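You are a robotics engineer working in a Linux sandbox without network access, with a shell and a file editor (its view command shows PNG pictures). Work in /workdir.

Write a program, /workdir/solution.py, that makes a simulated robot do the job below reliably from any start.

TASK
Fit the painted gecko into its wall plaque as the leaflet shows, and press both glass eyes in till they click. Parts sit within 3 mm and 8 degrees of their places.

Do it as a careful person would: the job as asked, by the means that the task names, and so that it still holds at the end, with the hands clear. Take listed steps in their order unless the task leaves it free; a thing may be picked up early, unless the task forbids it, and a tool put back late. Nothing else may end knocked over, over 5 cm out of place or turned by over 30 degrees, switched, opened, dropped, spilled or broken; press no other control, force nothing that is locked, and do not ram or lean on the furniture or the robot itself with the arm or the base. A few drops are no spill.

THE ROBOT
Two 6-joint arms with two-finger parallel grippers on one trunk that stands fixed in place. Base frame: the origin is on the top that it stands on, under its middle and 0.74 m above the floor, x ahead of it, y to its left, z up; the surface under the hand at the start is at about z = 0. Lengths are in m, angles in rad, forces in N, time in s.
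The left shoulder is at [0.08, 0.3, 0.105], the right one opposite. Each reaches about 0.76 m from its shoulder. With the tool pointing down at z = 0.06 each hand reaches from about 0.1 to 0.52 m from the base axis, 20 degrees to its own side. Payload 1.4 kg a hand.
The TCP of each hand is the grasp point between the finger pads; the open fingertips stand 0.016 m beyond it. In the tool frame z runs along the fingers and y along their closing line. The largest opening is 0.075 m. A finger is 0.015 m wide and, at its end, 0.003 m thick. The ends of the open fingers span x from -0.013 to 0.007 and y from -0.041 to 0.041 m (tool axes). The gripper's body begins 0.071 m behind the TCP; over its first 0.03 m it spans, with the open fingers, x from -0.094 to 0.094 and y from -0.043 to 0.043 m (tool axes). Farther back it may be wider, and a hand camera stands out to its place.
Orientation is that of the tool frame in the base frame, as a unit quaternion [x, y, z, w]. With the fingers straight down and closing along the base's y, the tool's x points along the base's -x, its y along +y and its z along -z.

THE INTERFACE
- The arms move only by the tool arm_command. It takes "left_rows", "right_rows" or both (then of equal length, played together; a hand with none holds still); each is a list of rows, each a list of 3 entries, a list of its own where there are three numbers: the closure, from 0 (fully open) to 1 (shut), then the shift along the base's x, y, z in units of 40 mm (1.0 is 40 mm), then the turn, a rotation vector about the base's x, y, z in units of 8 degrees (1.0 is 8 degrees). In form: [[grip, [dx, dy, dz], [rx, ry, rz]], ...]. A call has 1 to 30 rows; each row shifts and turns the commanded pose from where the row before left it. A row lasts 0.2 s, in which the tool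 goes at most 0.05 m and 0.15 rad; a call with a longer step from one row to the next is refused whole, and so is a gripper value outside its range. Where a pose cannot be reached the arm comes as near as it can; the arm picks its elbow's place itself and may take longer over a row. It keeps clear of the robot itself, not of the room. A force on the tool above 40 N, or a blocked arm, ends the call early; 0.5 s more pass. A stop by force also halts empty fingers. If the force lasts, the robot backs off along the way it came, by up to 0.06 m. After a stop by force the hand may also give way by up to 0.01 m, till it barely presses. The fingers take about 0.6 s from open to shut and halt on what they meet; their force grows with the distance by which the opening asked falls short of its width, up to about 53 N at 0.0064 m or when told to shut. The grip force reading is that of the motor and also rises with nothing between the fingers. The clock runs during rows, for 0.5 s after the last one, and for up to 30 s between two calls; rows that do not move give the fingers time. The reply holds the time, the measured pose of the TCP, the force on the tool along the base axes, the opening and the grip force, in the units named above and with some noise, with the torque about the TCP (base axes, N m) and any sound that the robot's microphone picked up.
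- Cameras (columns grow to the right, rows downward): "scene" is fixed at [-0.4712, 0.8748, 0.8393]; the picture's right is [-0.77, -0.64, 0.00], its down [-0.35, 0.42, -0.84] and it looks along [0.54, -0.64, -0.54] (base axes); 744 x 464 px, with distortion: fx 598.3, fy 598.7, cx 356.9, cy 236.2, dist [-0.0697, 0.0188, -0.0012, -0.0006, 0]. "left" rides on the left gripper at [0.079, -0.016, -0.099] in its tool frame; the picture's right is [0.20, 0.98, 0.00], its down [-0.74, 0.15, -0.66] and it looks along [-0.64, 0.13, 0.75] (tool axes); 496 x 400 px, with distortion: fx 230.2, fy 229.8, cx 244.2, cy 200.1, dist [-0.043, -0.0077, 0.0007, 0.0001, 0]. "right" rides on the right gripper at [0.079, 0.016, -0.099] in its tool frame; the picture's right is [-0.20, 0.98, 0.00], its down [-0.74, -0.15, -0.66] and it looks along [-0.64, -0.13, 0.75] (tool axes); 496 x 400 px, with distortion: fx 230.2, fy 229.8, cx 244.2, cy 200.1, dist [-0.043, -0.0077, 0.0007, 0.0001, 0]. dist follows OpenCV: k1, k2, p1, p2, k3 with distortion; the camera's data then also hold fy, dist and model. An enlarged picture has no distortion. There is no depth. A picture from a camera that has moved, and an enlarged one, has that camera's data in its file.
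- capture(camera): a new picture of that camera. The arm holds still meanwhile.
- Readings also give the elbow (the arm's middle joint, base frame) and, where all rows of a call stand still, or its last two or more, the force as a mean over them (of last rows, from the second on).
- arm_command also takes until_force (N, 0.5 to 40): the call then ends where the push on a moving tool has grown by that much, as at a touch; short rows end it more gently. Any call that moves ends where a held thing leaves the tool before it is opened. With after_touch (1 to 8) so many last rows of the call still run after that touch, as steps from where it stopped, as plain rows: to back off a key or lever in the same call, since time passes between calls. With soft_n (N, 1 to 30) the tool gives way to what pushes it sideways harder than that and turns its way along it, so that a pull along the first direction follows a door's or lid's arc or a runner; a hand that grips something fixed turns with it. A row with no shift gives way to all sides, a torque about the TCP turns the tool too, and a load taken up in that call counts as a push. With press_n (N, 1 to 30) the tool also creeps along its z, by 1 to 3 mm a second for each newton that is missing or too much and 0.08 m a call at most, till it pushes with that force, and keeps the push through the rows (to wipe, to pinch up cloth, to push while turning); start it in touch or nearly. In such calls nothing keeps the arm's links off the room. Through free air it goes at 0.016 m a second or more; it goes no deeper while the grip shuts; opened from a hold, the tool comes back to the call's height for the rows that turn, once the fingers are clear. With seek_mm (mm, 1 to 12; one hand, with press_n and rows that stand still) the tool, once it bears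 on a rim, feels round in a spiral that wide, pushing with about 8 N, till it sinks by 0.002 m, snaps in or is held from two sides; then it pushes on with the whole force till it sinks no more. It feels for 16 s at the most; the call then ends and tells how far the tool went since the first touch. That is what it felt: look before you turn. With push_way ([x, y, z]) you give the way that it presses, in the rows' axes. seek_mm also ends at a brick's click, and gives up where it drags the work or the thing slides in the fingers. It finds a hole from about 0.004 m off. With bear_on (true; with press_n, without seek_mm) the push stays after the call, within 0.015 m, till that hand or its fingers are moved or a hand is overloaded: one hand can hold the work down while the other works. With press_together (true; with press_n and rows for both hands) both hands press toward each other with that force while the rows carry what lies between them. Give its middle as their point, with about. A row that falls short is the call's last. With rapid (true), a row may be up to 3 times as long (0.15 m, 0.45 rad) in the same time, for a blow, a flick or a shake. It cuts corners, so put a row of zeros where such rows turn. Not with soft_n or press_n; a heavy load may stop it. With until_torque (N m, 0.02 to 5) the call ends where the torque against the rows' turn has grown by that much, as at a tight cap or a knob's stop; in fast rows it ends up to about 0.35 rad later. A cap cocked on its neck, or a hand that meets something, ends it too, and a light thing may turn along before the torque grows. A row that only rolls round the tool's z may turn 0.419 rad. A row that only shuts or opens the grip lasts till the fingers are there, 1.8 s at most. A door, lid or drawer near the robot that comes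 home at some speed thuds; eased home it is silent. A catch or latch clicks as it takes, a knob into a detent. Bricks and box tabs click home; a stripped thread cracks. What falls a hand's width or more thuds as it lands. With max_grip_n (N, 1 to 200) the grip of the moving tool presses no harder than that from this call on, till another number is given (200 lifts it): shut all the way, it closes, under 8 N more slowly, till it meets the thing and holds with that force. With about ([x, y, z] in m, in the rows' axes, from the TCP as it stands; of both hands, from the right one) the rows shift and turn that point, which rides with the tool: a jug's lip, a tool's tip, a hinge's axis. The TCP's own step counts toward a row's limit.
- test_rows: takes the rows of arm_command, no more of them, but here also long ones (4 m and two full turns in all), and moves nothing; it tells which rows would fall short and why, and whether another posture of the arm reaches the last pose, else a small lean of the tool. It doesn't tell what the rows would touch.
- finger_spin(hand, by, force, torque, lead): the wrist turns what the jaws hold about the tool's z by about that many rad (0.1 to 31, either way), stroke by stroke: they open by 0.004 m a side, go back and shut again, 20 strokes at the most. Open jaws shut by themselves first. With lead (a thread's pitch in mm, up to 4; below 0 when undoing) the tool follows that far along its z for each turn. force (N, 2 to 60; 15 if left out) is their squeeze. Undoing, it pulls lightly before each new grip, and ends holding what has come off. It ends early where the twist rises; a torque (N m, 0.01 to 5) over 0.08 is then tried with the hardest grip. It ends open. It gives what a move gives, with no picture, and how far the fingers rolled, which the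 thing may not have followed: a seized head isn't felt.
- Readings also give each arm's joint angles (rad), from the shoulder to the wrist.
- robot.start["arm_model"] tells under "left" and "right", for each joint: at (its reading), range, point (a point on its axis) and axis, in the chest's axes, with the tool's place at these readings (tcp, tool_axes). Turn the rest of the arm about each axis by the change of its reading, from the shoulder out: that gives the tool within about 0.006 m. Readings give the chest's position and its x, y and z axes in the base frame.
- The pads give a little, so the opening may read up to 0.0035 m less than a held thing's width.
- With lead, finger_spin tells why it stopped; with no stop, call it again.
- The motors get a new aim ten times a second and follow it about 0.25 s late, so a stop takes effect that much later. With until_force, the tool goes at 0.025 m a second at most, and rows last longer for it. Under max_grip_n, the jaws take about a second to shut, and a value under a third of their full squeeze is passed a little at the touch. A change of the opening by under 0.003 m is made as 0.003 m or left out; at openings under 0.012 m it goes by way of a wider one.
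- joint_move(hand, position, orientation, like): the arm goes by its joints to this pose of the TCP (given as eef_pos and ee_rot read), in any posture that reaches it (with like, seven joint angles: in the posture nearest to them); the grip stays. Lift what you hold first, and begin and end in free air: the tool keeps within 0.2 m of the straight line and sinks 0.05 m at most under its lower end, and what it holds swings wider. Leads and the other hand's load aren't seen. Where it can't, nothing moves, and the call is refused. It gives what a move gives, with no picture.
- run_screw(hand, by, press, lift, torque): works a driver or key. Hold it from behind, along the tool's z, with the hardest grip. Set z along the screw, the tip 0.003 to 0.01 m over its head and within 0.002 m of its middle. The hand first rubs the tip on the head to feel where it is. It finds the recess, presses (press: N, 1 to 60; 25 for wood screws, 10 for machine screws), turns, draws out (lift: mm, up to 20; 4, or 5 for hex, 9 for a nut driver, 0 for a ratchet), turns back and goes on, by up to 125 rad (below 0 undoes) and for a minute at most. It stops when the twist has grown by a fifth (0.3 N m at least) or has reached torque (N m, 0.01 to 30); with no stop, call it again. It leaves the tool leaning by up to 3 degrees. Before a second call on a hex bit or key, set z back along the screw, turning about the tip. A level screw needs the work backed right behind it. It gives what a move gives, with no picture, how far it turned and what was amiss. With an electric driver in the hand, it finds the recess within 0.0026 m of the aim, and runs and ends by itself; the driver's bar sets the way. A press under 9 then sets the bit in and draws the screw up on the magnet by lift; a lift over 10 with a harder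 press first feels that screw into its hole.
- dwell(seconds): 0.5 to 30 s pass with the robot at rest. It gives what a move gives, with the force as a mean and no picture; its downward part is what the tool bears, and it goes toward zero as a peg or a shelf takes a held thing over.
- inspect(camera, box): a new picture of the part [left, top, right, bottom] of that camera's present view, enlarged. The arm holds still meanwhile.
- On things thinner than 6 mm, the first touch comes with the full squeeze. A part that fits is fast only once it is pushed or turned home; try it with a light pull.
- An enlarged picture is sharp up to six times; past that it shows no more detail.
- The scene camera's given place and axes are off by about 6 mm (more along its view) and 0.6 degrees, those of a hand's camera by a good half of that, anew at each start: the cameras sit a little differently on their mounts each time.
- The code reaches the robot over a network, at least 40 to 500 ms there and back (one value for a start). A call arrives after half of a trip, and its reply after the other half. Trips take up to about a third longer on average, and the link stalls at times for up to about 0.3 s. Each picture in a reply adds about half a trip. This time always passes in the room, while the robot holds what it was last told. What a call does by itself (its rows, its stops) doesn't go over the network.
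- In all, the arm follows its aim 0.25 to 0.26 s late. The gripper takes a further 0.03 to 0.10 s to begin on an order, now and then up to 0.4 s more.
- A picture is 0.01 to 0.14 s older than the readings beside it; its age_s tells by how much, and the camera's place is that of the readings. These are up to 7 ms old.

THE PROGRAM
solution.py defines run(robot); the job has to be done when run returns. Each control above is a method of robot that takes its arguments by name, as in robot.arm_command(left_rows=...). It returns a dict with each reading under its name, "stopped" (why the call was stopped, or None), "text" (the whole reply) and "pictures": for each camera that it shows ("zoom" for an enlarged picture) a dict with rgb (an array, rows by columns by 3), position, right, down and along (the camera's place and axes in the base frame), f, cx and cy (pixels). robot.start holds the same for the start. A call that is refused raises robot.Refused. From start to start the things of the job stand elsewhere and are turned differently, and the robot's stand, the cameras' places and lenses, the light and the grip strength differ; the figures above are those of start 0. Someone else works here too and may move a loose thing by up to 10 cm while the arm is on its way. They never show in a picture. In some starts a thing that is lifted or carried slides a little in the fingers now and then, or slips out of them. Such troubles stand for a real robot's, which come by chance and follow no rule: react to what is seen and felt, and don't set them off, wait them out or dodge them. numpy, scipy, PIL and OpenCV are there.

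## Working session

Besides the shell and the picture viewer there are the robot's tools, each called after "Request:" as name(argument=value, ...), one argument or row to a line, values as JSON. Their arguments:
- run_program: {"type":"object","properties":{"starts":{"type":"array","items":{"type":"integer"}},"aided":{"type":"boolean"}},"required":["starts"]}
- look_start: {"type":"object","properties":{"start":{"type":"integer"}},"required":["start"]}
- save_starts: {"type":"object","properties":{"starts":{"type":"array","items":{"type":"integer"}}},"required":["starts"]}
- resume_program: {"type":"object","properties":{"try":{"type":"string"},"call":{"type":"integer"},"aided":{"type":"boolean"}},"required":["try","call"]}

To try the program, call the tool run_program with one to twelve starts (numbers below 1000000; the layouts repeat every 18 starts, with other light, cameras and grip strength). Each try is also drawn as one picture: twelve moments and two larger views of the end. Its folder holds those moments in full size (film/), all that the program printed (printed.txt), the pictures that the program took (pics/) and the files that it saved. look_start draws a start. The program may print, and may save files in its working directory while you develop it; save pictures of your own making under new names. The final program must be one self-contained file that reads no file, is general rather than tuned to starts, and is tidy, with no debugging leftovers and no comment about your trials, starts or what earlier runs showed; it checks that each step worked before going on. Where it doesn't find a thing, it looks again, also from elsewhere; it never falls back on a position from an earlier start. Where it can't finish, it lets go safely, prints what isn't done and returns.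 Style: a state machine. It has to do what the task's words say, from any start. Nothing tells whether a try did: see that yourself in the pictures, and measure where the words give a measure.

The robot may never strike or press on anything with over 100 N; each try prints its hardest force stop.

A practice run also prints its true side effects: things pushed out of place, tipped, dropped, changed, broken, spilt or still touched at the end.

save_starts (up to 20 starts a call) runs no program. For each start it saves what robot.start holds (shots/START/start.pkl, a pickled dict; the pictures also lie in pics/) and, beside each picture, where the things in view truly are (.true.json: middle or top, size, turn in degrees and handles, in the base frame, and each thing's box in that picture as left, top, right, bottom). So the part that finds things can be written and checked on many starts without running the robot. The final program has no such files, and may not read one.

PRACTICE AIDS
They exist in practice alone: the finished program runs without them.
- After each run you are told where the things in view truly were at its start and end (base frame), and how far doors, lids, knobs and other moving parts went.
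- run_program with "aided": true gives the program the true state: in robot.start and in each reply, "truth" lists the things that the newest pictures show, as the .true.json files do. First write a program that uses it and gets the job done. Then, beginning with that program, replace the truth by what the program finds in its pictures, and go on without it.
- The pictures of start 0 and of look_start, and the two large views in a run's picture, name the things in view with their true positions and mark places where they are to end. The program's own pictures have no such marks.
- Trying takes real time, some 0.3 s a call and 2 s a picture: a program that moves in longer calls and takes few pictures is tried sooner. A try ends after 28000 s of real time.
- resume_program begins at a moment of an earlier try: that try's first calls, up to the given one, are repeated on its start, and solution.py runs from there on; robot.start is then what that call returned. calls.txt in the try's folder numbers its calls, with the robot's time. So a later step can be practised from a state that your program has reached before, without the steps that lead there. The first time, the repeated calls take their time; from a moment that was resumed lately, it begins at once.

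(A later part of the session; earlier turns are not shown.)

View /workdir/v/a.png

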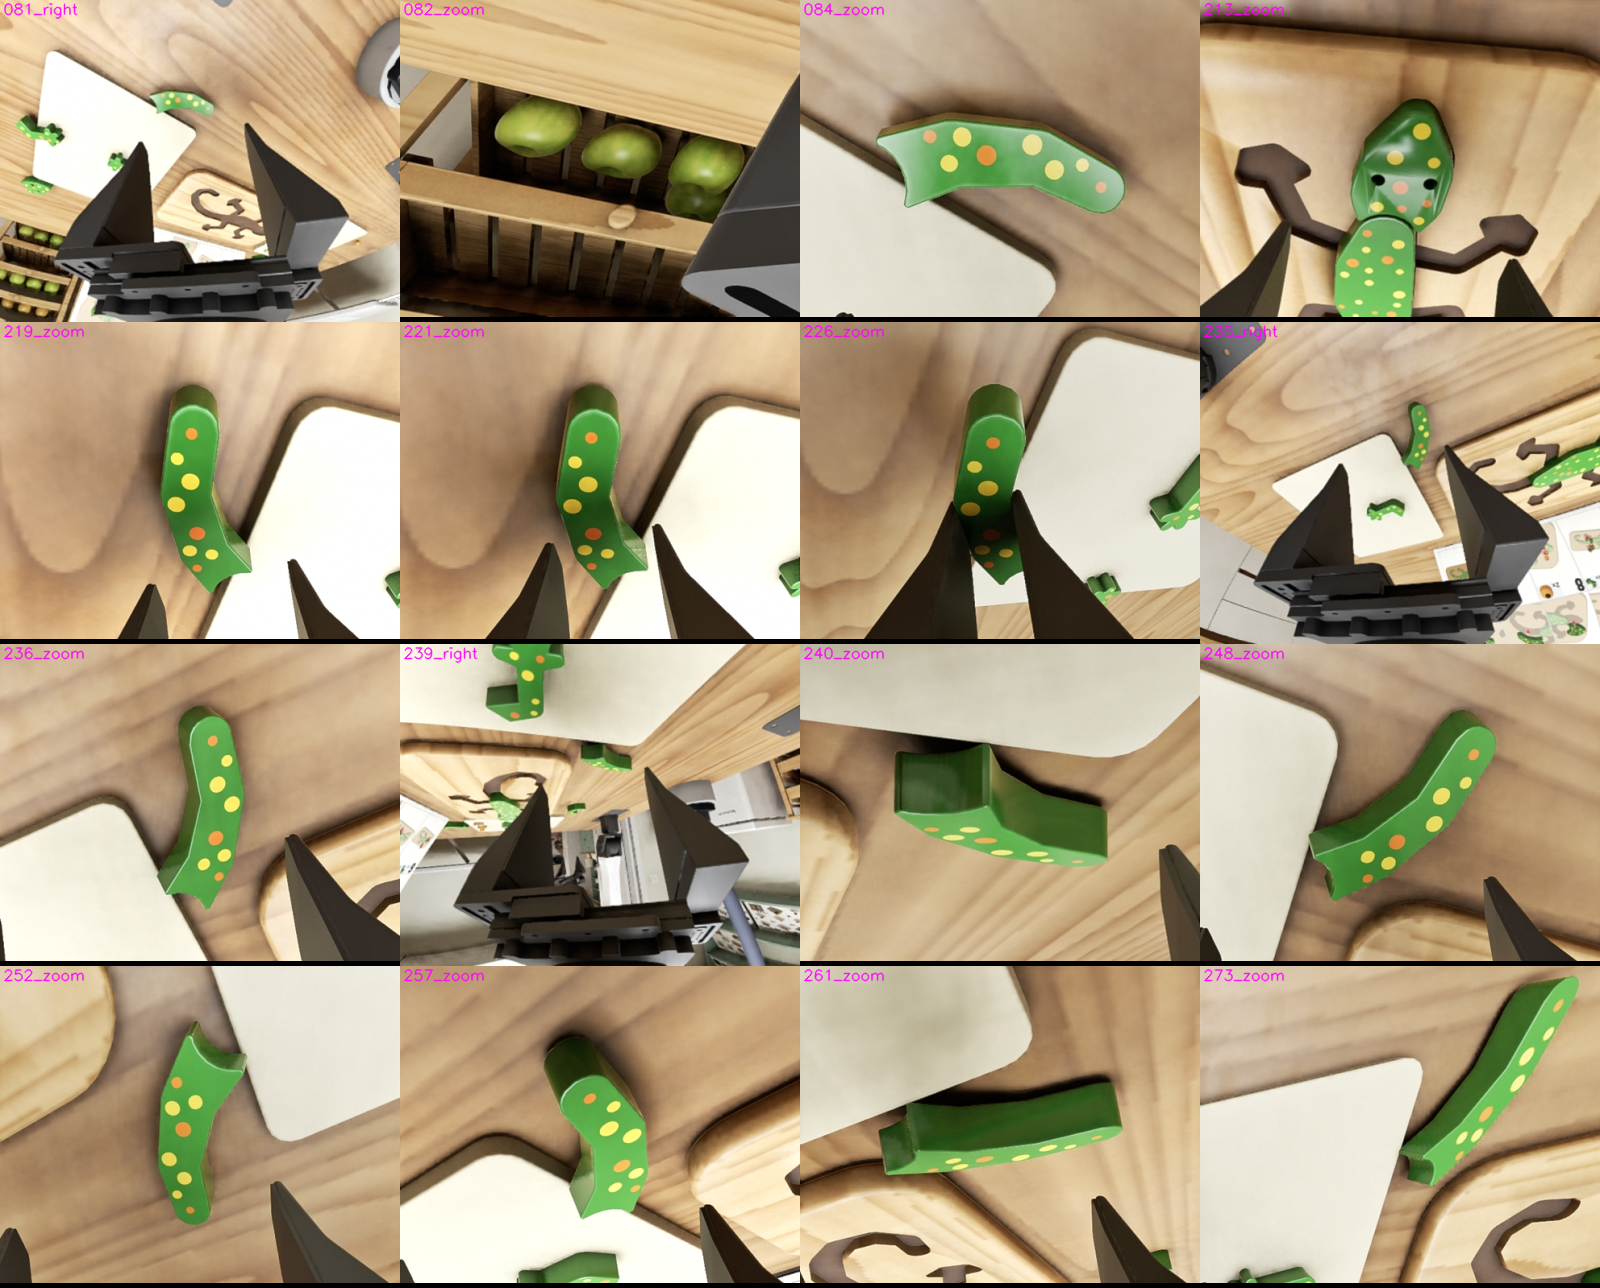

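```bash
cd /workdir && cat src/k_job.py
```

```text
# --------------------------------------------------------------------------------------
# The job
# --------------------------------------------------------------------------------------

ENTRY = 0.006  # how far a part goes into the recess, and a peg into its hole
PATIENCE = 14  # attempts at one thing
PROBES = 0.0017 * grid(range(-3, 4), range(-1, 2))  # spots round a socket: along the view, and across


class State(Enum):
    PREPARE = auto()
    CALIBRATE = auto()
    SURVEY = auto()
    CHOOSE = auto()
    SEARCH = auto()
    APPROACH = auto()
    GRASP = auto()
    CARRY = auto()
    ALIGN = auto()
    INSERT = auto()
    PEG = auto()
    REGAIN = auto()
    RETREAT = auto()
    SET_DOWN = auto()
    RELEASE = auto()
    CHECK = auto()
    PRESS = auto()
    VERIFY = auto()
    GIVE_UP = auto()
    DONE = auto()


class Job:
    """Each state is a method that does one step, checks it and gives the next state."""

    def __init__(self, robot):
        self.world = World(Link(robot))
        self.state = State.PREPARE
        self.thing, self.hand, self.move = None, None, None
        self.clearing = False  # whether the thing is only being taken out of another's way
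        self.doubted = False  # whether the hand has already backed off to look at it again
        self.place = None  # where the thing is to go, in the plaque's frame
        self.target = None  # that place as the last picture showed it
        self.attempts = Counter()

    def run(self):
        while self.state is not State.DONE:
            checkpoint(self)  # DEV
            try:
                self.state = getattr(self, self.state.name.lower())()
            except Exception as error:
                note(traceback.format_exc()[-700:], loud=True)  # DEV
                print(f"{self.state.name} failed: {error!r}")
                self.state = self.fallback()

    def fallback(self):
        """The state to go on from when one has broken down."""
        if self.state is State.GIVE_UP:
            return State.DONE
        self.attempts[self.state] += 1
        if self.attempts[self.state] > 3:
            return State.GIVE_UP
        if self.hand is None:
            return self.state
        return State.REGAIN if self.hand.held else State.RETREAT

    def weary(self):
        """Count an attempt at the thing, and tell whether it is one too many."""
        self.attempts[self.thing] += 1
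        return self.attempts[self.thing] > PATIENCE

    def planner(self):
        world, thing = self.world, self.thing
        if self.clearing:
            seats = np.zeros((0, 4, 4))
        elif thing in world.eyes:
            seats = world.head.pose @ pose(position=world.free_sockets())[:, None] @ yaws(36)
        else:
            seats = world.plaque.pose @ thing.place
        return Planner(world, thing, seats.reshape(-1, 4, 4))

    # Getting to know the table

    def prepare(self):
        """Measure the cameras' mounts, move the arms out of the view and find the plaque."""
        world = self.world
        world.overviews.append(world.scene.look())
        for hand in world.hands:
            for _ in range(6):
                if hand.find_mount():
                    break
                hand.nudge((-0.03, 0, 0))
            else:
                return State.GIVE_UP
            hand.sweep([hand.joints_for(hand.parking)])
        world.overviews.append(world.scene.look())
        world.find_furniture()
        return State.CALIBRATE if world.search_plaque() else State.GIVE_UP

    def calibrate(self):
        """Look at the plaque from many sides to learn where the hands truly are."""
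        world = self.world
        first = world.plaque.pose
        world.calibration = Calibration(world.hands, first)
        for hand in world.hands[::-1]:
            tools = spread_out(hand, Terrain(world).viewpoints(hand, first[:3, 3], 0.25, 0.035), 6)
            for tool in sorted(tools, key=lambda tool: hand.side * hand.joints_for(tool)[5]):
                if world.travel(hand, tool):
                    view = hand.look()
                    world.overviews.append(view)
                    fit = world.find_plaque(view)
                    show(view, world.plaque, fit)  # DEV
                    if fit:
                        world.calibration.add(view, fit.M)
                        world.place_plaque(world.calibration.plaque)
        world.scene.pose = world.plaque.pose @ inv(first) @ world.scene.pose
        world.find_furniture()
        return State.SURVEY

    def survey(self):
        """Find the parts and the eyes, each hand on its own side."""
        world = self.world
        for hand in world.hands:
            for x, y in LOOKING_PLACES[:2]:
                for _ in world.visit(np.array([x, y * hand.side, 0]), 1, 0.27, [hand]):
                    world.overviews.append(world.scan(hand))
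        world.find_furniture()
        world.overviews.clear()
        for thing in world.things():
            if thing.pose is None:
                world.search(thing)
        report(world)  # DEV
        return State.CHOOSE

    def choose(self):
        """Take the next thing in the leaflet's order, or first one that lies in its way."""
        world = self.world
        parts = [part for part in world.parts if part.seat is None]
        eyes = sorted((eye for eye in world.eyes if not eye.home),
                      key=lambda eye: (eye.seat is None, eye.pose is None or eye.standing()))
        if not parts + eyes:
            return State.VERIFY
        obstacles = [thing for thing in (parts + eyes)[1:] if parts and world.in_the_way(thing)]
        self.thing, self.clearing, self.doubted = (obstacles + parts + eyes)[0], bool(obstacles), False
        if self.weary():
            return State.GIVE_UP
        if self.thing.pose is None:
            return State.SEARCH
        return State.APPROACH if self.thing.seat is None else State.PRESS

    def search(self):
        """Look for the thing; if it is an eye that was in the head, make sure of the head first."""
        world = self.world
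        if self.thing in world.eyes and self.thing.seat is not None:
            if not world.check(world.head, self.hand):
                self.thing = world.head
            elif world.head.seat is None:
                return State.CHOOSE
        print(f"Looking for the {self.thing.name}.")
        return State.CHOOSE if world.search(self.thing) else State.GIVE_UP

    # Taking a thing

    def approach(self):
        """Plan, go near and look; plan anew until the hand is where the plan wants it."""
        world, thing, looks, self.hand = self.world, self.thing, 0, None
        edgewise = thing in world.parts and thing.on_edge()  # then it shows nothing to measure from above
        if edgewise and not any(world.measure(hand, thing) for hand in world.visit(thing.pose[:3, 3], 5)):
            return State.SEARCH
        for _ in range(20):
            move = self.move = self.planner().plan()
            note("plan", self.thing.name, move and describe(move))  # DEV
            if move is None or looks > 4:
                break
            hand, opening = move.hand, move.grip.width + 2 * move.gap
            hover = shifted(move.pick, HOVER * UP + 0.025 * move.pick[:3, 0] * (1, 1, 0))
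            if hand.leeway(hover) < 0.03 or hand.clearance(hover, opening) < 0.015:
                hover = raised(move.pick, HOVER)
            if self.hand is hand and np.less(apart(hand.tool(), hover), (0.02, 0.1 + 0.05 * looks)).all():
                return State.GRASP
            hand.opening = min(opening + 0.01, WIDEST)
            if world.travel(hand, hover, [move.pick]):
                self.hand, looks = hand, looks + 1
                if not world.measure(hand, thing) and not edgewise:
                    world.setbacks.append((hand, move.pick, 1))
                    break
        return State.SEARCH

    def grasp(self):
        """Look once more from close by, come down and shut the fingers."""
        world, thing, hand, move = self.world, self.thing, self.hand, self.move
        hand.opening = min(move.grip.width + 2 * move.gap, WIDEST)
        before = thing.pose
        arrived = hand.move(raised(move.pick, 0.02))
        if not world.measure(hand, thing) and not self.doubted:  # the fingers hide it, or it has been moved
            self.doubted = True
            hand.rise(0.025)
            return State.APPROACH
        pick = thing.pose @ inv(before) @ move.pick
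        note("correction", untwist(inv(move.pick) @ pick) * MM)  # DEV
        if apart(pick, move.pick)[0] > 0.008 or apart(pick, move.pick)[1] > 0.2:
            hand.rise()
            return State.CHOOSE
        lying = thing in world.eyes and not thing.standing()
        arrived = arrived and self.descend(pick, 0.01 * lying)
        if arrived and lying:  # it is so low that the fingertips feel for the ground under it
            hand.press(3, rows=8)
            note("ground", (hand.tool() - pick)[:3, 3] * 1e3, hand.read("force"))  # DEV
            high = hand.tool()[2, 3] - pick[2, 3]
            arrived = high < 0.004 + 0.001 * self.attempts[thing]  # else the hand rests on something
            pick = raised(pick, 0.3 * (high + 0.001))
        note("at pick", (hand.tool() - pick)[:3, 3] * 1e3, untwist(inv(pick) @ hand.tool()) * MM)  # DEV
        if arrived and self.shut(pick):
            hand.held, hand.link.clicked = thing, False
            hand.rise()
            world.measure_held(hand, 0.02)
            return State.CARRY
        print(f"The fingers have missed the {thing.name}.")
        world.setbacks.append((hand, pick, 2))
        hand.rise()
        return State.CHOOSE

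    def descend(self, pick, height):
        self.hand.settle(raised(pick, 0.02), 0.0012)
        return (self.hand.nudge((height - 0.02) * UP, step=0.006)
                and self.hand.settle(raised(pick, height), 0.0012, 3) < 0.005)

    def shut(self, pick):
        """Shut the fingers, and again a little higher if they catch something wider, such as a holder."""
        hand, grip = self.hand, self.move.grip
        for _ in range(2):
            miss = untwist(inv(hand.tool()) @ pick) * (1, 0, 1, 0, 1, 0)  # the pads take out the rest
            hand.hold = twist(miss) @ inv(grip.tool)
            hand.open_to(0)
            note("width", hand.width(), grip.width)  # DEV
            excess = hand.width() - grip.width
            if -0.45 * grip.width < excess < 0.003:
                return True
            hand.open_to(grip.width + max(excess, 0) + 2 * self.move.gap)
            if excess < 0 or self.thing in self.world.parts:
                break
            pick = raised(pick, 0.0025)
            hand.settle(pick)
        return False

    def carry(self):
        """Bring the thing over its place or, if this grip cannot fit it, over a free spot."""
        hand = self.hand
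        for _ in range(8):
            if hand.empty():
                return State.REGAIN
            grip = Grip(inv(hand.hold), self.move.grip.width, 0, self.move.grip.fitting_cost)
            move = self.move = self.planner().onward(hand, grip)
            note("onward", describe(move))  # DEV
            if not np.isfinite(move.cost):
                break
            tool = move.goal @ grip.tool
            if self.world.travel(hand, raised(tool, 0.04), [tool]):
                self.place, self.target = inv(self.world.plaque.pose) @ move.goal, None
                return State.ALIGN if move.final else State.SET_DOWN
        self.move.goal, self.move.final = hand.tool() @ hand.hold, False
        return State.SET_DOWN

    # Fitting it

    def offset(self):
        """The held thing's pose in the frame of its place, from one picture. None if either has strayed."""
        world, hand = self.world, self.hand
        if hand.empty():
            return None
        view = world.measure_held(hand, 0.03, self.move.goal)
        if self.target is None or unit(view.pose[:3, 3] - self.target[:3, 3])[2] > 0.25:  # not too flat a view
            plaque = world.measure_plaque(hand, view)
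            if plaque is None:
                return None
            self.target = plaque @ self.place
        offset = inv(self.target) @ self.thing.pose
        note("offset", untwist(offset) * MM, "F", hand.read("force"), "lag", (hand.aim - hand.reading())[:3, 3] * 1e3)  # DEV
        slipped = apart(inv(hand.hold), self.move.grip.tool)[1] > 8 * DEG
        return None if slipped or apart(self.target, self.move.goal)[0] > 0.012 else offset

    def correction(self, point):
        """The tool's shift and turn that set the held thing straight at a point over its place."""
        tool, goal = self.hand.tool(), self.target @ pose(position=point) @ inv(self.hand.hold)
        return goal[:3, 3] - tool[:3, 3], rotvec(goal @ inv(tool))

    def aside(self):
        """The way, in the plaque's frame, that leads off a part's fitted neighbours."""
        part, way = self.thing, np.zeros(3)
        for other in self.world.plaque.seated() if part in self.world.parts else ():
            gaps, _ = KDTree(apply(other.seat, at_height(other.rim, 0))[:, :2]).query(part.rim + part.place[:2, 3])
            way[:2] -= part.outward[gaps < 0.003].sum(0)
        return unit(way)

    def align(self):
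        """Come down a little beside the neighbours, to just above the rim."""
        for height in (0.019, 0.0095):
            if self.offset() is None or not self.hand.tap(*self.correction(0.003 * self.aside() + height * UP)):
                return State.REGAIN
        return State.PEG if self.thing in self.world.eyes else State.INSERT

    def insert(self):
        """Tap and correct till a part has gone in all round, then lower it."""
        hand = self.hand
        for tap in range(14):
            offset = self.offset()
            if offset is None or offset[2, 3] > (0.013 if tap else 0.018):
                return State.REGAIN
            height = offset[2, 3]
            if apply(offset, self.thing.sole)[:, 2].max() < ENTRY - 0.0013:
                hand.nudge(-(height + 0.001) * UP, step=0.003)
                break
            shift, turn = self.correction(height * UP)
            sink = height - 0.002 if tap == 0 else 0.001 * (abs(height - ENTRY) > 0.0007)
            gain = 1.0 if tap < 2 else 0.6
            if not hand.tap(gain * shift - sink * UP, gain * turn, 0.0015 * self.target[:3, :3] @ self.aside()):
                return State.REGAIN
        note("TAPS", self.thing.name, hand.name, tap, loud=tap > 5)  # DEV
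        return State.RELEASE

    def hover(self, point):
        """Tap in free air till the held thing rests at a point over its place."""
        for _ in range(4):
            offset = self.offset()
            if offset is None or norm((offset[:3, 3] - point) * (1, 1, 0.4)) < 0.0006:
                return offset is not None
            shift, turn = self.correction(point)
            if not self.hand.tap(0.8 * shift, 0.6 * turn):
                return False
        return True

    def position(self):
        """The held thing's shift from its place, by the readings."""
        return (self.hand.tool() @ self.hand.hold - self.target)[:3, 3]

    def height(self):
        return (self.hand.tool() @ self.hand.hold)[2, 3]

    def probes(self):
        """Spots round a socket, the likeliest first: the flatter the view, the more doubt there is along it."""
        x, y, _ = unit((self.target - self.hand.tool() @ self.hand.mount)[:3, 3])
        order = np.argsort(norm(PROBES / (1 + 2 * np.hypot(x, y), 1)), kind="stable")
        return at_height(PROBES[order[:9]], 0) @ rot_z(np.arctan2(y, x)).T

    def peg(self):
        """Feel for the head's top beside a socket, then try spots till the eye's peg sinks in deeper."""
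        hand = self.hand
        home = hand.aim[:3, 3] - self.position()
        beside = self.planner().touchdown(hand, self.target)
        for height in (ENTRY + 0.004, ENTRY - 0.004):
            hand.nudge(home + beside + height * UP - hand.aim[:3, 3], step=0.002)
        rim = self.height()
        note("RIM", self.position() * 1e3, hand.read("force"))  # DEV
        for spot in self.probes():
            spot = spot + (rim + 0.003 - self.target[2, 3]) * UP
            hand.tap(home + spot - hand.aim[:3, 3], np.zeros(3))
            if not self.hover(spot @ self.target[:3, :3]):
                return State.REGAIN
            home = hand.aim[:3, 3] - self.position()
            at = self.position()  # DEV
            hand.nudge((rim - 0.0045 - self.height()) * UP, step=0.002)
            for radius in (0.0015, 0.003):
                note("  landed", self.position() * 1e3, (self.height() - rim) * 1e3, hand.read("force"))  # DEV
                if self.height() > rim - 0.0025:
                    hand.wiggle(radius)
            note("PEG", hand.name, spot[:2] * 1e3, "at", at * 1e3, "to", self.position() * 1e3, (self.height() - rim) * 1e3)  # DEV
            if self.height() < rim - 0.0017:
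                return State.RELEASE
        self.move.grip.fitting_cost += 3
        return State.REGAIN

    def regain(self):
        """Back off after the thing has slipped or fallen, or the plaque has moved."""
        world, hand = self.world, self.hand
        note("REGAIN", self.thing.name, hand.width(), loud=True)  # DEV
        hand.rise(0.03)
        if hand.empty():
            print(f"The {self.thing.name} has slipped out of the fingers.")
            self.thing.pose, hand.held = hand.tool() @ hand.hold, None
            hand.open_to(WIDEST)
            return State.SEARCH
        print(f"The {self.thing.name} has not gone in yet.")
        if self.weary():
            return State.GIVE_UP
        self.move.grip.fitting_cost += 1
        if world.measure_plaque(hand, world.measure_held(hand, 0.05)) is None and not world.search_plaque():
            return State.GIVE_UP
        return State.CARRY

    def retreat(self):
        self.hand.open_to(WIDEST)
        self.hand.rise()
        return State.CHOOSE

    def lower(self, hand):
        """Bring what a hand holds straight down onto what is under it."""
        terrain = Terrain(self.world, without=hand.held)
        points = np.r_[hand.load(), finger_points(hand.width()), HOUSING]
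        landing = raised(hand.tool(), -terrain.headroom(terrain.exact, hand.tool(), points) - 0.0015)
        if hand.nudge(landing[:3, 3] - hand.tool()[:3, 3], step=0.006):
            hand.settle(landing, 0.002, 2)

    def set_down(self):
        if self.hand.empty():
            return State.REGAIN
        self.world.measure_held(self.hand, 0.02)
        self.hand.nudge(np.zeros(3), rotvec(self.move.goal @ inv(self.thing.pose)))
        self.lower(self.hand)
        return State.RELEASE

    def let_go(self, hand):
        hand.held.pose, hand.held = hand.tool() @ hand.hold, None
        hand.open_to(hand.width() + 0.009)
        hand.nudge(-0.016 * hand.tool()[:3, 2], step=0.006)
        hand.rise(0.035)
        hand.open_to(WIDEST)

    def release(self):
        world, thing = self.world, self.thing
        self.let_go(self.hand)
        if thing in world.eyes:
            thing.sightings, thing.propped = [], False
            if self.move.final:
                thing.sit_in((inv(world.head.seat) @ self.place)[:3, 3])
                thing.home = self.hand.link.clicked
                print("The eye has clicked home." if thing.home else "The eye is set on its socket.")
        return State.CHECK

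    def check(self):
        """See where the thing has come to rest."""
        world = self.world
        found = world.check(self.thing, self.hand) if self.move.final else world.measure(self.hand, self.thing)
        if self.thing.seat is not None:
            world.setbacks = []
        return State.CHOOSE if found or self.hand.link.clicked else State.SEARCH

    def press(self):
        """Push a seated eye home with the shut fingertips."""
        world, eye = self.world, self.thing
        hand, tool = self.planner().pressing()
        hand.opening = 0
        if not world.travel(hand, raised(tool, 0.02), [tool]):
            return State.CHOOSE
        tool = inv(world.plaque.pose) @ tool
        for height in (0.008, 0.003):
            plaque = world.measure_plaque(hand, world.look(hand, apply(eye.pose, eye.corners), 0.045))
            if plaque is None or apart(plaque @ tool, hand.tool())[0] > 0.03:
                hand.rise()
                return State.CHOOSE if world.search_plaque() else State.GIVE_UP
            note("press offset", (hand.tool() - plaque @ tool)[:3, 3] * 1e3)  # DEV
            hand.nudge((raised(plaque @ tool, height) - hand.tool())[:3, 3], step=0.004)
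        hand.nudge(-0.004 * UP, step=0.002)
        hand.link.clicked = False
        inward = unit((world.head.pose - eye.pose)[:3, 3] * (1, 1, 0))
        hand.push_home(0.1 * inward - UP, 0.00017 * (1 + eye.presses))
        hand.rise()
        hand.open_to(WIDEST)
        print("The eye has clicked home." if hand.link.clicked else "The eye has not clicked yet.")
        if not hand.link.clicked and not world.check(eye, hand):
            return State.SEARCH
        eye.presses += 1
        eye.home = hand.link.clicked or eye.presses > 3 and eye.seat[2, 3] < HALF + 0.0005
        return State.CHOOSE

    # Ending

    def verify(self):
        """Measure every part once more, then take the hands away."""
        world = self.world
        hand = next(world.visit(world.plaque.pose[:3, 3], 1, 0.22), self.hand)
        for part in world.parts:
            hand = world.check(part, hand)
            if hand is None:
                self.thing = part
                return State.SEARCH
        if any(part.seat is None for part in world.parts):
            return State.CHOOSE
        for hand in world.hands:
            world.park(hand)
        distance, angle = np.max([apart(part.seat, part.place) for part in world.parts], 0)
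        print(f"Done: both eyes are home, and every part sits within {1000 * distance:.1f} mm "
              f"and {angle / DEG:.1f} degrees of its place.")
        return State.DONE

    def give_up(self):
        world = self.world
        for hand in world.hands:
            if hand.held:
                self.lower(hand)
                self.let_go(hand)
            world.park(hand)
        undone = [part.name for part in world.parts if part.seat is None]
        undone += [eye.name for eye in world.eyes if not eye.home]
        print("Stopped. Not fitted:", ", ".join(undone))
        return State.DONE


def run(robot):
    return dev_run(robot)  # DEV
    Job(robot).run()
```

```bash
cd /workdir && cat src/j_world.py
```

```text
# --------------------------------------------------------------------------------------
# What is known about the table, and how it is found out
# --------------------------------------------------------------------------------------

LEVELS = np.array([0, BOARD, 2 * HALF, BOARD + 2 * HALF])  # that something can lie on
LOOKING_PLACES = [(0.3, 0.3), (0.18, 0.15), (0.45, 0.2), (0.5, 0.42), (0.25, 0.48), (0.42, 0.03)]  # y outward


class World:
    def __init__(self, link):
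        self.hands = [Hand(link, "left"), Hand(link, "right")]
        self.scene = Scene(link, self.hands)
        self.parts = [Part(name) for name in SHAPES]
        self.head = self.parts[1]
        self.eyes = [Eye(self.head), Eye(self.head)]
        self.plaque = Plaque(self.parts)
        self.calibration = None
        self.leaflet, self.boards = None, []
        self.holders = []  # the places on a board where eyes can stand
        self.bearing = None  # the tool's pose and the plaque's at the last close look at the plaque
        self.suspects = []  # where there is paint, but no part was recognised
        self.setbacks = []  # hands and poses of the tool that did not work, and the cost of trying again
        self.overviews = []  # the wide pictures from before anything was moved

    def things(self):
        return self.parts + self.eyes

    # Getting about

    def go(self, hand, tool, beyond=()):
        """Bring a hand to a pose in free air, provided that it could go on to the poses beyond."""
        routes = Terrain(self, without=hand.held).routes(hand, hand.joints_for(tool))
        onward = [hand.joints_for(T) for T in beyond]
        route = next((route for route in itertools.islice(routes, 4) if hand.may_sweep(route + onward)), None)
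        note("go", hand.name, tool[:3, 3], route and len(route))  # DEV
        if route is None:
            self.setbacks += [(hand, T, 50) for T in beyond]
            return False
        if not hand.sweep(route):
            self.setbacks += [(hand, T, 3) for T in beyond]
            hand.rise(0.02)
            return False
        return True

    def park(self, hand):
        for _ in range(3):
            if apart(hand.tool(), hand.parking)[0] < 0.04 or self.go(hand, hand.parking):
                return True
            hand.rise(0.03)
        return False

    def travel(self, hand, tool, beyond=()):
        """Go to a pose with the other hand out of the way."""
        return all(self.park(other) for other in self.hands if other is not hand) and self.go(hand, tool, beyond)

    def visit(self, point, count, distance=0.2, hands=None):
        """Go to viewpoints round a point, one after the other, and yield the hand at each."""
        terrain = Terrain(self)
        for hand in hands or sorted(self.hands, key=lambda hand: norm(hand.tool()[:3, 3] - point)):
            tools = terrain.viewpoints(hand, point, distance)
            tools = tools if len(tools) else terrain.viewpoints(hand, point, distance + 0.08)
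            for tool in spread_out(hand, tools, count + 4):
                if count and self.travel(hand, tool):
                    count -= 1
                    yield hand

    # Looking

    def look(self, camera, points=None, margin=0.02, at=None):
        """A picture in which the known things are marked, but for the one looked at."""
        view = camera.look(points, margin)
        for thing in self.things():
            if thing is not at and thing.pose is not None and all(thing is not hand.held for hand in self.hands):
                thing.hide(view, view.hidden if thing in self.eyes else view.others, inv(view.pose) @ thing.pose)
        return view

    def without_leaflet(self, view):
        """Mask the leaflet, for the parts that are printed on it."""
        if self.leaflet is not None:
            view.hidden = view.hidden | leaflet_mask(view, self.leaflet, 0.03)
        return view

    def within_reach(self, point):
        return point[0] > 0.03 and min(norm(point - hand.base) for hand in self.hands) < 0.68

    def find_furniture(self):
        for view in self.overviews:
            view.camera.locate(view)
        leaflet = find_leaflet(self.overviews)
        self.leaflet = self.leaflet if leaflet is None else leaflet
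        self.boards = find_boards(self.overviews, self.leaflet) or self.boards

    def find_plaque(self, view):
        """The plaque's fit in a picture of the whole table, wherever it lies."""
        fit = None
        if self.plaque.pose is not None:
            fit = self.plaque.follow(view, inv(view.pose) @ self.plaque.pose, 0.02, (0.03,) * 3 + (0.06,) * 3)
        return fit or self.plaque.recognise(view)

    def place_plaque(self, T):
        """Take a new pose for the plaque, and carry along what is fitted."""
        self.plaque.pose = flat_pose(*T[:2, 3], HALF, yaw_of(T))
        for part in self.plaque.seated():
            part.pose = self.plaque.pose @ part.seat

    def sight_part(self, part, view, fit):
        T = view.pose @ fit.M
        if view.camera is self.scene:
            level = 0.013 if tilt_of(T) < 45 * DEG else 0.015
            T[:3, 3] = view.on_level(view.shows(T[:3, 3]), level)
        elif tilt_of(T) < 2 * DEG and not self.in_the_way(part):
            level = Terrain(self).ground[Terrain.cells(T[:3, 3])] + HALF
            if abs(T[2, 3] - level) < 0.005:
                self.calibration.add(view, fit.M, flat_pose(*T[:2, 3], level, yaw_of(T)))
                T = view.pose @ fit.M
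        part.pose = levelled(T) if tilt_of(T) < 3 * DEG else T
        self.suspects = [point for point in self.suspects if norm(point - T[:3, 3]) > part.radius + 0.02]
        show(view, part, fit)  # DEV

    def sight_eye(self, eye, view, fit):
        """A picture tells the way to an eye better than its distance: use other views and its height."""
        T, origin = view.pose @ fit.M, view.pose[:3, 3]
        middle = apply(T, EYE_MIDDLE)
        ray = unit(middle - origin)
        along = np.outer(ray, ray)
        scatter = (np.eye(3) - along) * view.camera.accuracy ** 2 + along * (0.03 * norm(middle - origin)) ** 2
        eye.sightings = [(point, other) for point, other in eye.sightings[-3:]
                         if (point - middle) @ np.linalg.solve(scatter + other, point - middle) < 20]
        eye.sightings.append((middle, scatter))
        weight = sum(ray @ np.linalg.solve(other, ray) for _, other in eye.sightings)
        distance = sum(ray @ np.linalg.solve(other, point - origin) for point, other in eye.sightings) / weight
        standing = tilt_of(T) < 45 * DEG
        levels = np.array([HOLDER_TOP, LEVELS[-1]]) if standing else LEVELS
        misses = levels + (EYE_MIDDLE[2] if standing else EYE_RADIUS) - (origin + distance * ray)[2]
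        variance = ray[2] ** 2 / weight + 0.0008 ** 2
        spots = origin + np.outer(distance + misses * ray[2] / weight / variance, ray)
        terrain = Terrain(self, without=eye)
        ground = terrain.exact[terrain.cells(spots)]
        odds = misses ** 2 / variance + 5 * (abs(np.maximum(ground, HOLDER_TOP * standing) - levels) > 0.003)
        if standing or tilt_of(T) > UPENDED:
            axes = np.eye(3) if standing else DOWN
        else:
            axes = rot_z(np.arctan2(-T[1, 2], -T[0, 2])) @ Eye.resting[:3, :3]
        eye.pose = pose(axes, spots[odds.argmin()] - axes @ EYE_MIDDLE)
        prop = terrain.wide[terrain.cells(eye.pose[:3, 3])] > levels[odds.argmin()] + 0.003
        eye.propped = prop and (eye.propped or view.camera is not self.scene and tilt_of(T) > PROPPED)
        if standing and odds.argmin() == 0:
            self.holders = [eye.pose[:3, 3]]
            for board in self.boards:  # the holders are a pair, one on each side of a board's middle
                spot = apply(inv(board), eye.pose[:3, 3])
                if (abs(spot[:2]) < BOARD_OUTLINE.max(0)).all():
                    self.holders.append(apply(board, spot * (-1, 1, 1)))
        for socket in self.free_sockets() if standing and self.head.seat is not None else ():
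            if norm((apply(self.head.pose, socket) - eye.pose[:3, 3])[:2]) < 0.004:
                eye.sit_in(socket)
        show(view, eye, fit, "z %.4f miss %.1f" % (eye.pose[2, 3], misses[odds.argmin()] * 1e3))  # DEV

    def measure(self, hand, thing):
        """Look closely where a thing is thought to be. False if it is not there."""
        view = self.look(hand, apply(thing.pose, thing.corners), 0.02, at=thing)
        fit = thing.follow(view, inv(view.pose) @ thing.pose)
        if fit:
            (self.sight_eye if isinstance(thing, Eye) else self.sight_part)(thing, view, fit)
        else:  # DEV
            show(view, thing, None)  # DEV
        return fit is not None

    def scan(self, camera):
        """Take a wide picture, and enlarge what in it may be a part or an eye not yet known there."""
        overview = self.look(camera)
        wide = self.without_leaflet(copy.copy(overview))
        for patch in green_patches(wide):
            middle = patch.mean(0)
            if not self.within_reach(middle):
                continue
            view = self.without_leaflet(camera.look(patch, 0.025))
            dots, explained = painted_dots(view), False
            for part in self.parts:
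                fit = part.recognise(view, dots) if part.seat is None else None
                if fit:
                    self.sight_part(part, view, fit)
                    explained |= norm(part.pose[:3, 3] - middle) < part.radius
            if not explained and all(norm(point - middle) > 0.03 for point in self.suspects):
                self.suspects.append(middle)
                show(view, None, None, "suspect %s" % middle)  # DEV
        for point in [point for point in amber_spots(wide) if self.within_reach(point)][:5]:
            eye = next((eye for eye in self.eyes if eye.pose is None and eye.seat is None), None)
            if eye is None or self.eye_near(point, 0.02):
                continue
            view = self.without_leaflet(camera.look(point[None], 0.03))
            fit = eye.recognise(view, point)
            if fit and not self.eye_near(view.on_level(view.pixels(apply(fit.M, EYE_MIDDLE)), 0.015), 0.02):
                self.sight_eye(eye, view, fit)
            else:  # DEV
                show(view, None, None, "no eye %s" % point)  # DEV
        if all(part.pose is not None for part in self.parts):
            self.suspects = []
        return overview

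    def eye_near(self, point, distance):
        return any(eye.pose is not None and norm((eye.pose[:3, 3] - point)[:2]) < distance for eye in self.eyes)

    def outlooks(self, last):
        """Yield cameras at ever more places: round a thing's last place, then all over the table."""
        if last is not None:
            yield from self.visit(last, 2, 0.24)
        for hand in self.hands:
            self.park(hand)
        yield self.scene
        for point in list(self.suspects):
            yield from self.visit(point, 4)
        for count in (1, 3):
            for (x, y), hand in itertools.product(LOOKING_PLACES, self.hands):
                yield from self.visit(np.array([x, y * hand.side, 0]), count, 0.26, [hand])

    def search(self, thing):
        """Scan till a thing that is not where it was thought to be is found."""
        last = None if thing.pose is None else thing.pose[:3, 3] * (1, 1, 0)
        thing.pose = thing.seat = None
        for camera in self.outlooks(last):
            self.scan(camera)
            if thing.pose is not None:
                return True
        return False

    def search_plaque(self):
        for camera in self.outlooks(None if self.plaque.pose is None else self.plaque.pose[:3, 3]):
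            view = camera.look()
            fit = self.find_plaque(view)
            show(view, self.plaque, fit)  # DEV
            if fit:
                T = view.pose @ fit.M
                self.place_plaque(pose(T[:3, :3], view.on_level(view.shows(T[:3, 3]), HALF)))
                return True
        return False

    def measure_plaque(self, hand, view):
        """The plaque's pose as a hand's enlarged picture shows it, or else as a wide one does."""
        fit = None
        if self.bearing and np.less(apart(self.bearing[0], hand.tool()), (0.06, 0.15)).all():
            fit = self.plaque.track(view, inv(view.pose) @ self.bearing[1])
        fit = fit or self.plaque.follow(view, inv(view.pose) @ self.plaque.pose)
        show(view, self.plaque, fit)  # DEV
        if fit is None:
            view = hand.look()
            fit = self.find_plaque(view)
            show(view, self.plaque, fit)  # DEV
        if fit is None:
            return None
        self.bearing = hand.tool(), view.pose @ fit.M
        self.place_plaque(view.pose @ fit.M)
        return view.pose @ fit.M

    def measure_held(self, hand, margin, *places):
        """Take a picture round what a hand holds and its places; measure how it lies in the fingers."""
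        poses = np.array([hand.tool() @ hand.hold, *places])
        view = self.look(hand, apply(poses, hand.held.corners).reshape(-1, 3), margin)
        fit = hand.held.follow_held(view, inv(hand.mount) @ hand.hold)
        show(view, hand.held, fit)  # DEV
        if fit:
            note("hold change", untwist(inv(hand.hold) @ hand.mount @ fit.M) * MM)  # DEV
            hand.hold = hand.mount @ fit.M
        hand.held.pose = hand.tool() @ hand.hold
        hand.held.hide(view, view.hidden, inv(hand.mount) @ hand.hold)
        return view

    def check_part(self, hand, part):
        """Measure whether a part lies in its place. False if the picture does not tell."""
        view = self.look(hand, apply(part.pose, part.corners), 0.035, at=part)
        fit = part.follow(view, inv(view.pose) @ part.pose)
        if fit is None:
            show(view, part, fit)  # DEV
            return False
        part.seat = None
        self.sight_part(part, view, fit)
        if apart(part.pose, self.plaque.pose @ part.place)[0] > 0.03:
            return True
        part.hide(view, view.others, fit.M)
        plaque = self.measure_plaque(hand, view)
        if plaque is None:
            return False
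        seat, lens = inv(plaque) @ view.pose @ fit.M, (inv(plaque) @ view.pose)[:3, 3]
        note("SEAT raw", part.name, untwist(inv(part.place) @ seat) * MM)  # DEV
        stretch = (BOARD - lens[2]) / (seat[2, 3] - lens[2]) - 1  # a picture tells the distance least well
        seat = shifted(seat, stretch * (seat[:3, 3] - lens))
        offset = inv(part.place) @ seat
        note("SEAT", part.name, untwist(offset) * MM, stretch)  # DEV
        if abs(stretch) < 0.025 and norm(offset[:3, 3]) < 0.002 and np.ptp(apply(offset, part.sole)[:, 2]) < 0.004:
            part.seat = flat_pose(*seat[:2, 3], BOARD, yaw_of(seat))
            self.place_plaque(plaque)
        return True

    def check_eye(self, hand, eye):
        """Measure how deep an eye is in its socket. False if the picture does not show it there."""
        view = self.look(hand, apply(eye.pose, eye.corners), 0.03, at=eye)
        bare = view.hidden.copy()
        eye.hide(view, view.hidden, inv(view.pose) @ eye.pose)
        head = self.head.follow(view, inv(view.pose) @ self.head.pose)
        show(view, self.head, head)  # DEV
        if head is None:
            return False
        view.hidden = bare
        socket = head.M @ pose(position=(*eye.seat[:2, 3], HALF))
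        fit = eye.follow_seated(view, socket)
        show(view, eye, fit)  # DEV
        if fit is None:
            return False
        offset = inv(socket) @ fit.M
        note("EYE", untwist(offset) * MM, fit.counts, fit.shares)  # DEV
        eye.seat[2, 3] = HALF + offset[2, 3]
        return True

    def check(self, thing, hand):
        """Measure how a thing sits; a fault takes a second view to confirm. Give the hand that saw it, or None."""
        check, witness = self.check_eye if thing in self.eyes else self.check_part, None
        for hand in itertools.chain([hand], self.visit(thing.pose[:3, 3], 3, 0.18)):
            if check(hand, thing):
                if witness or thing.seat is not None:
                    return hand
                witness = hand
        return witness

    def in_the_way(self, thing):
        """Whether a loose thing lies on the plaque's recess."""
        return thing.pose is not None and thing.seat is None and (
            depth_inside(RECESS, apply(inv(self.plaque.pose) @ thing.pose, thing.corners)[:, :2]).max() > -0.006)

    def free_sockets(self):
        taken = [eye.seat[:2, 3] for eye in self.eyes if eye.seat is not None]
        return SOCKETS[[all(norm(socket[:2] - spot) > 0.005 for spot in taken) for socket in SOCKETS]]
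```

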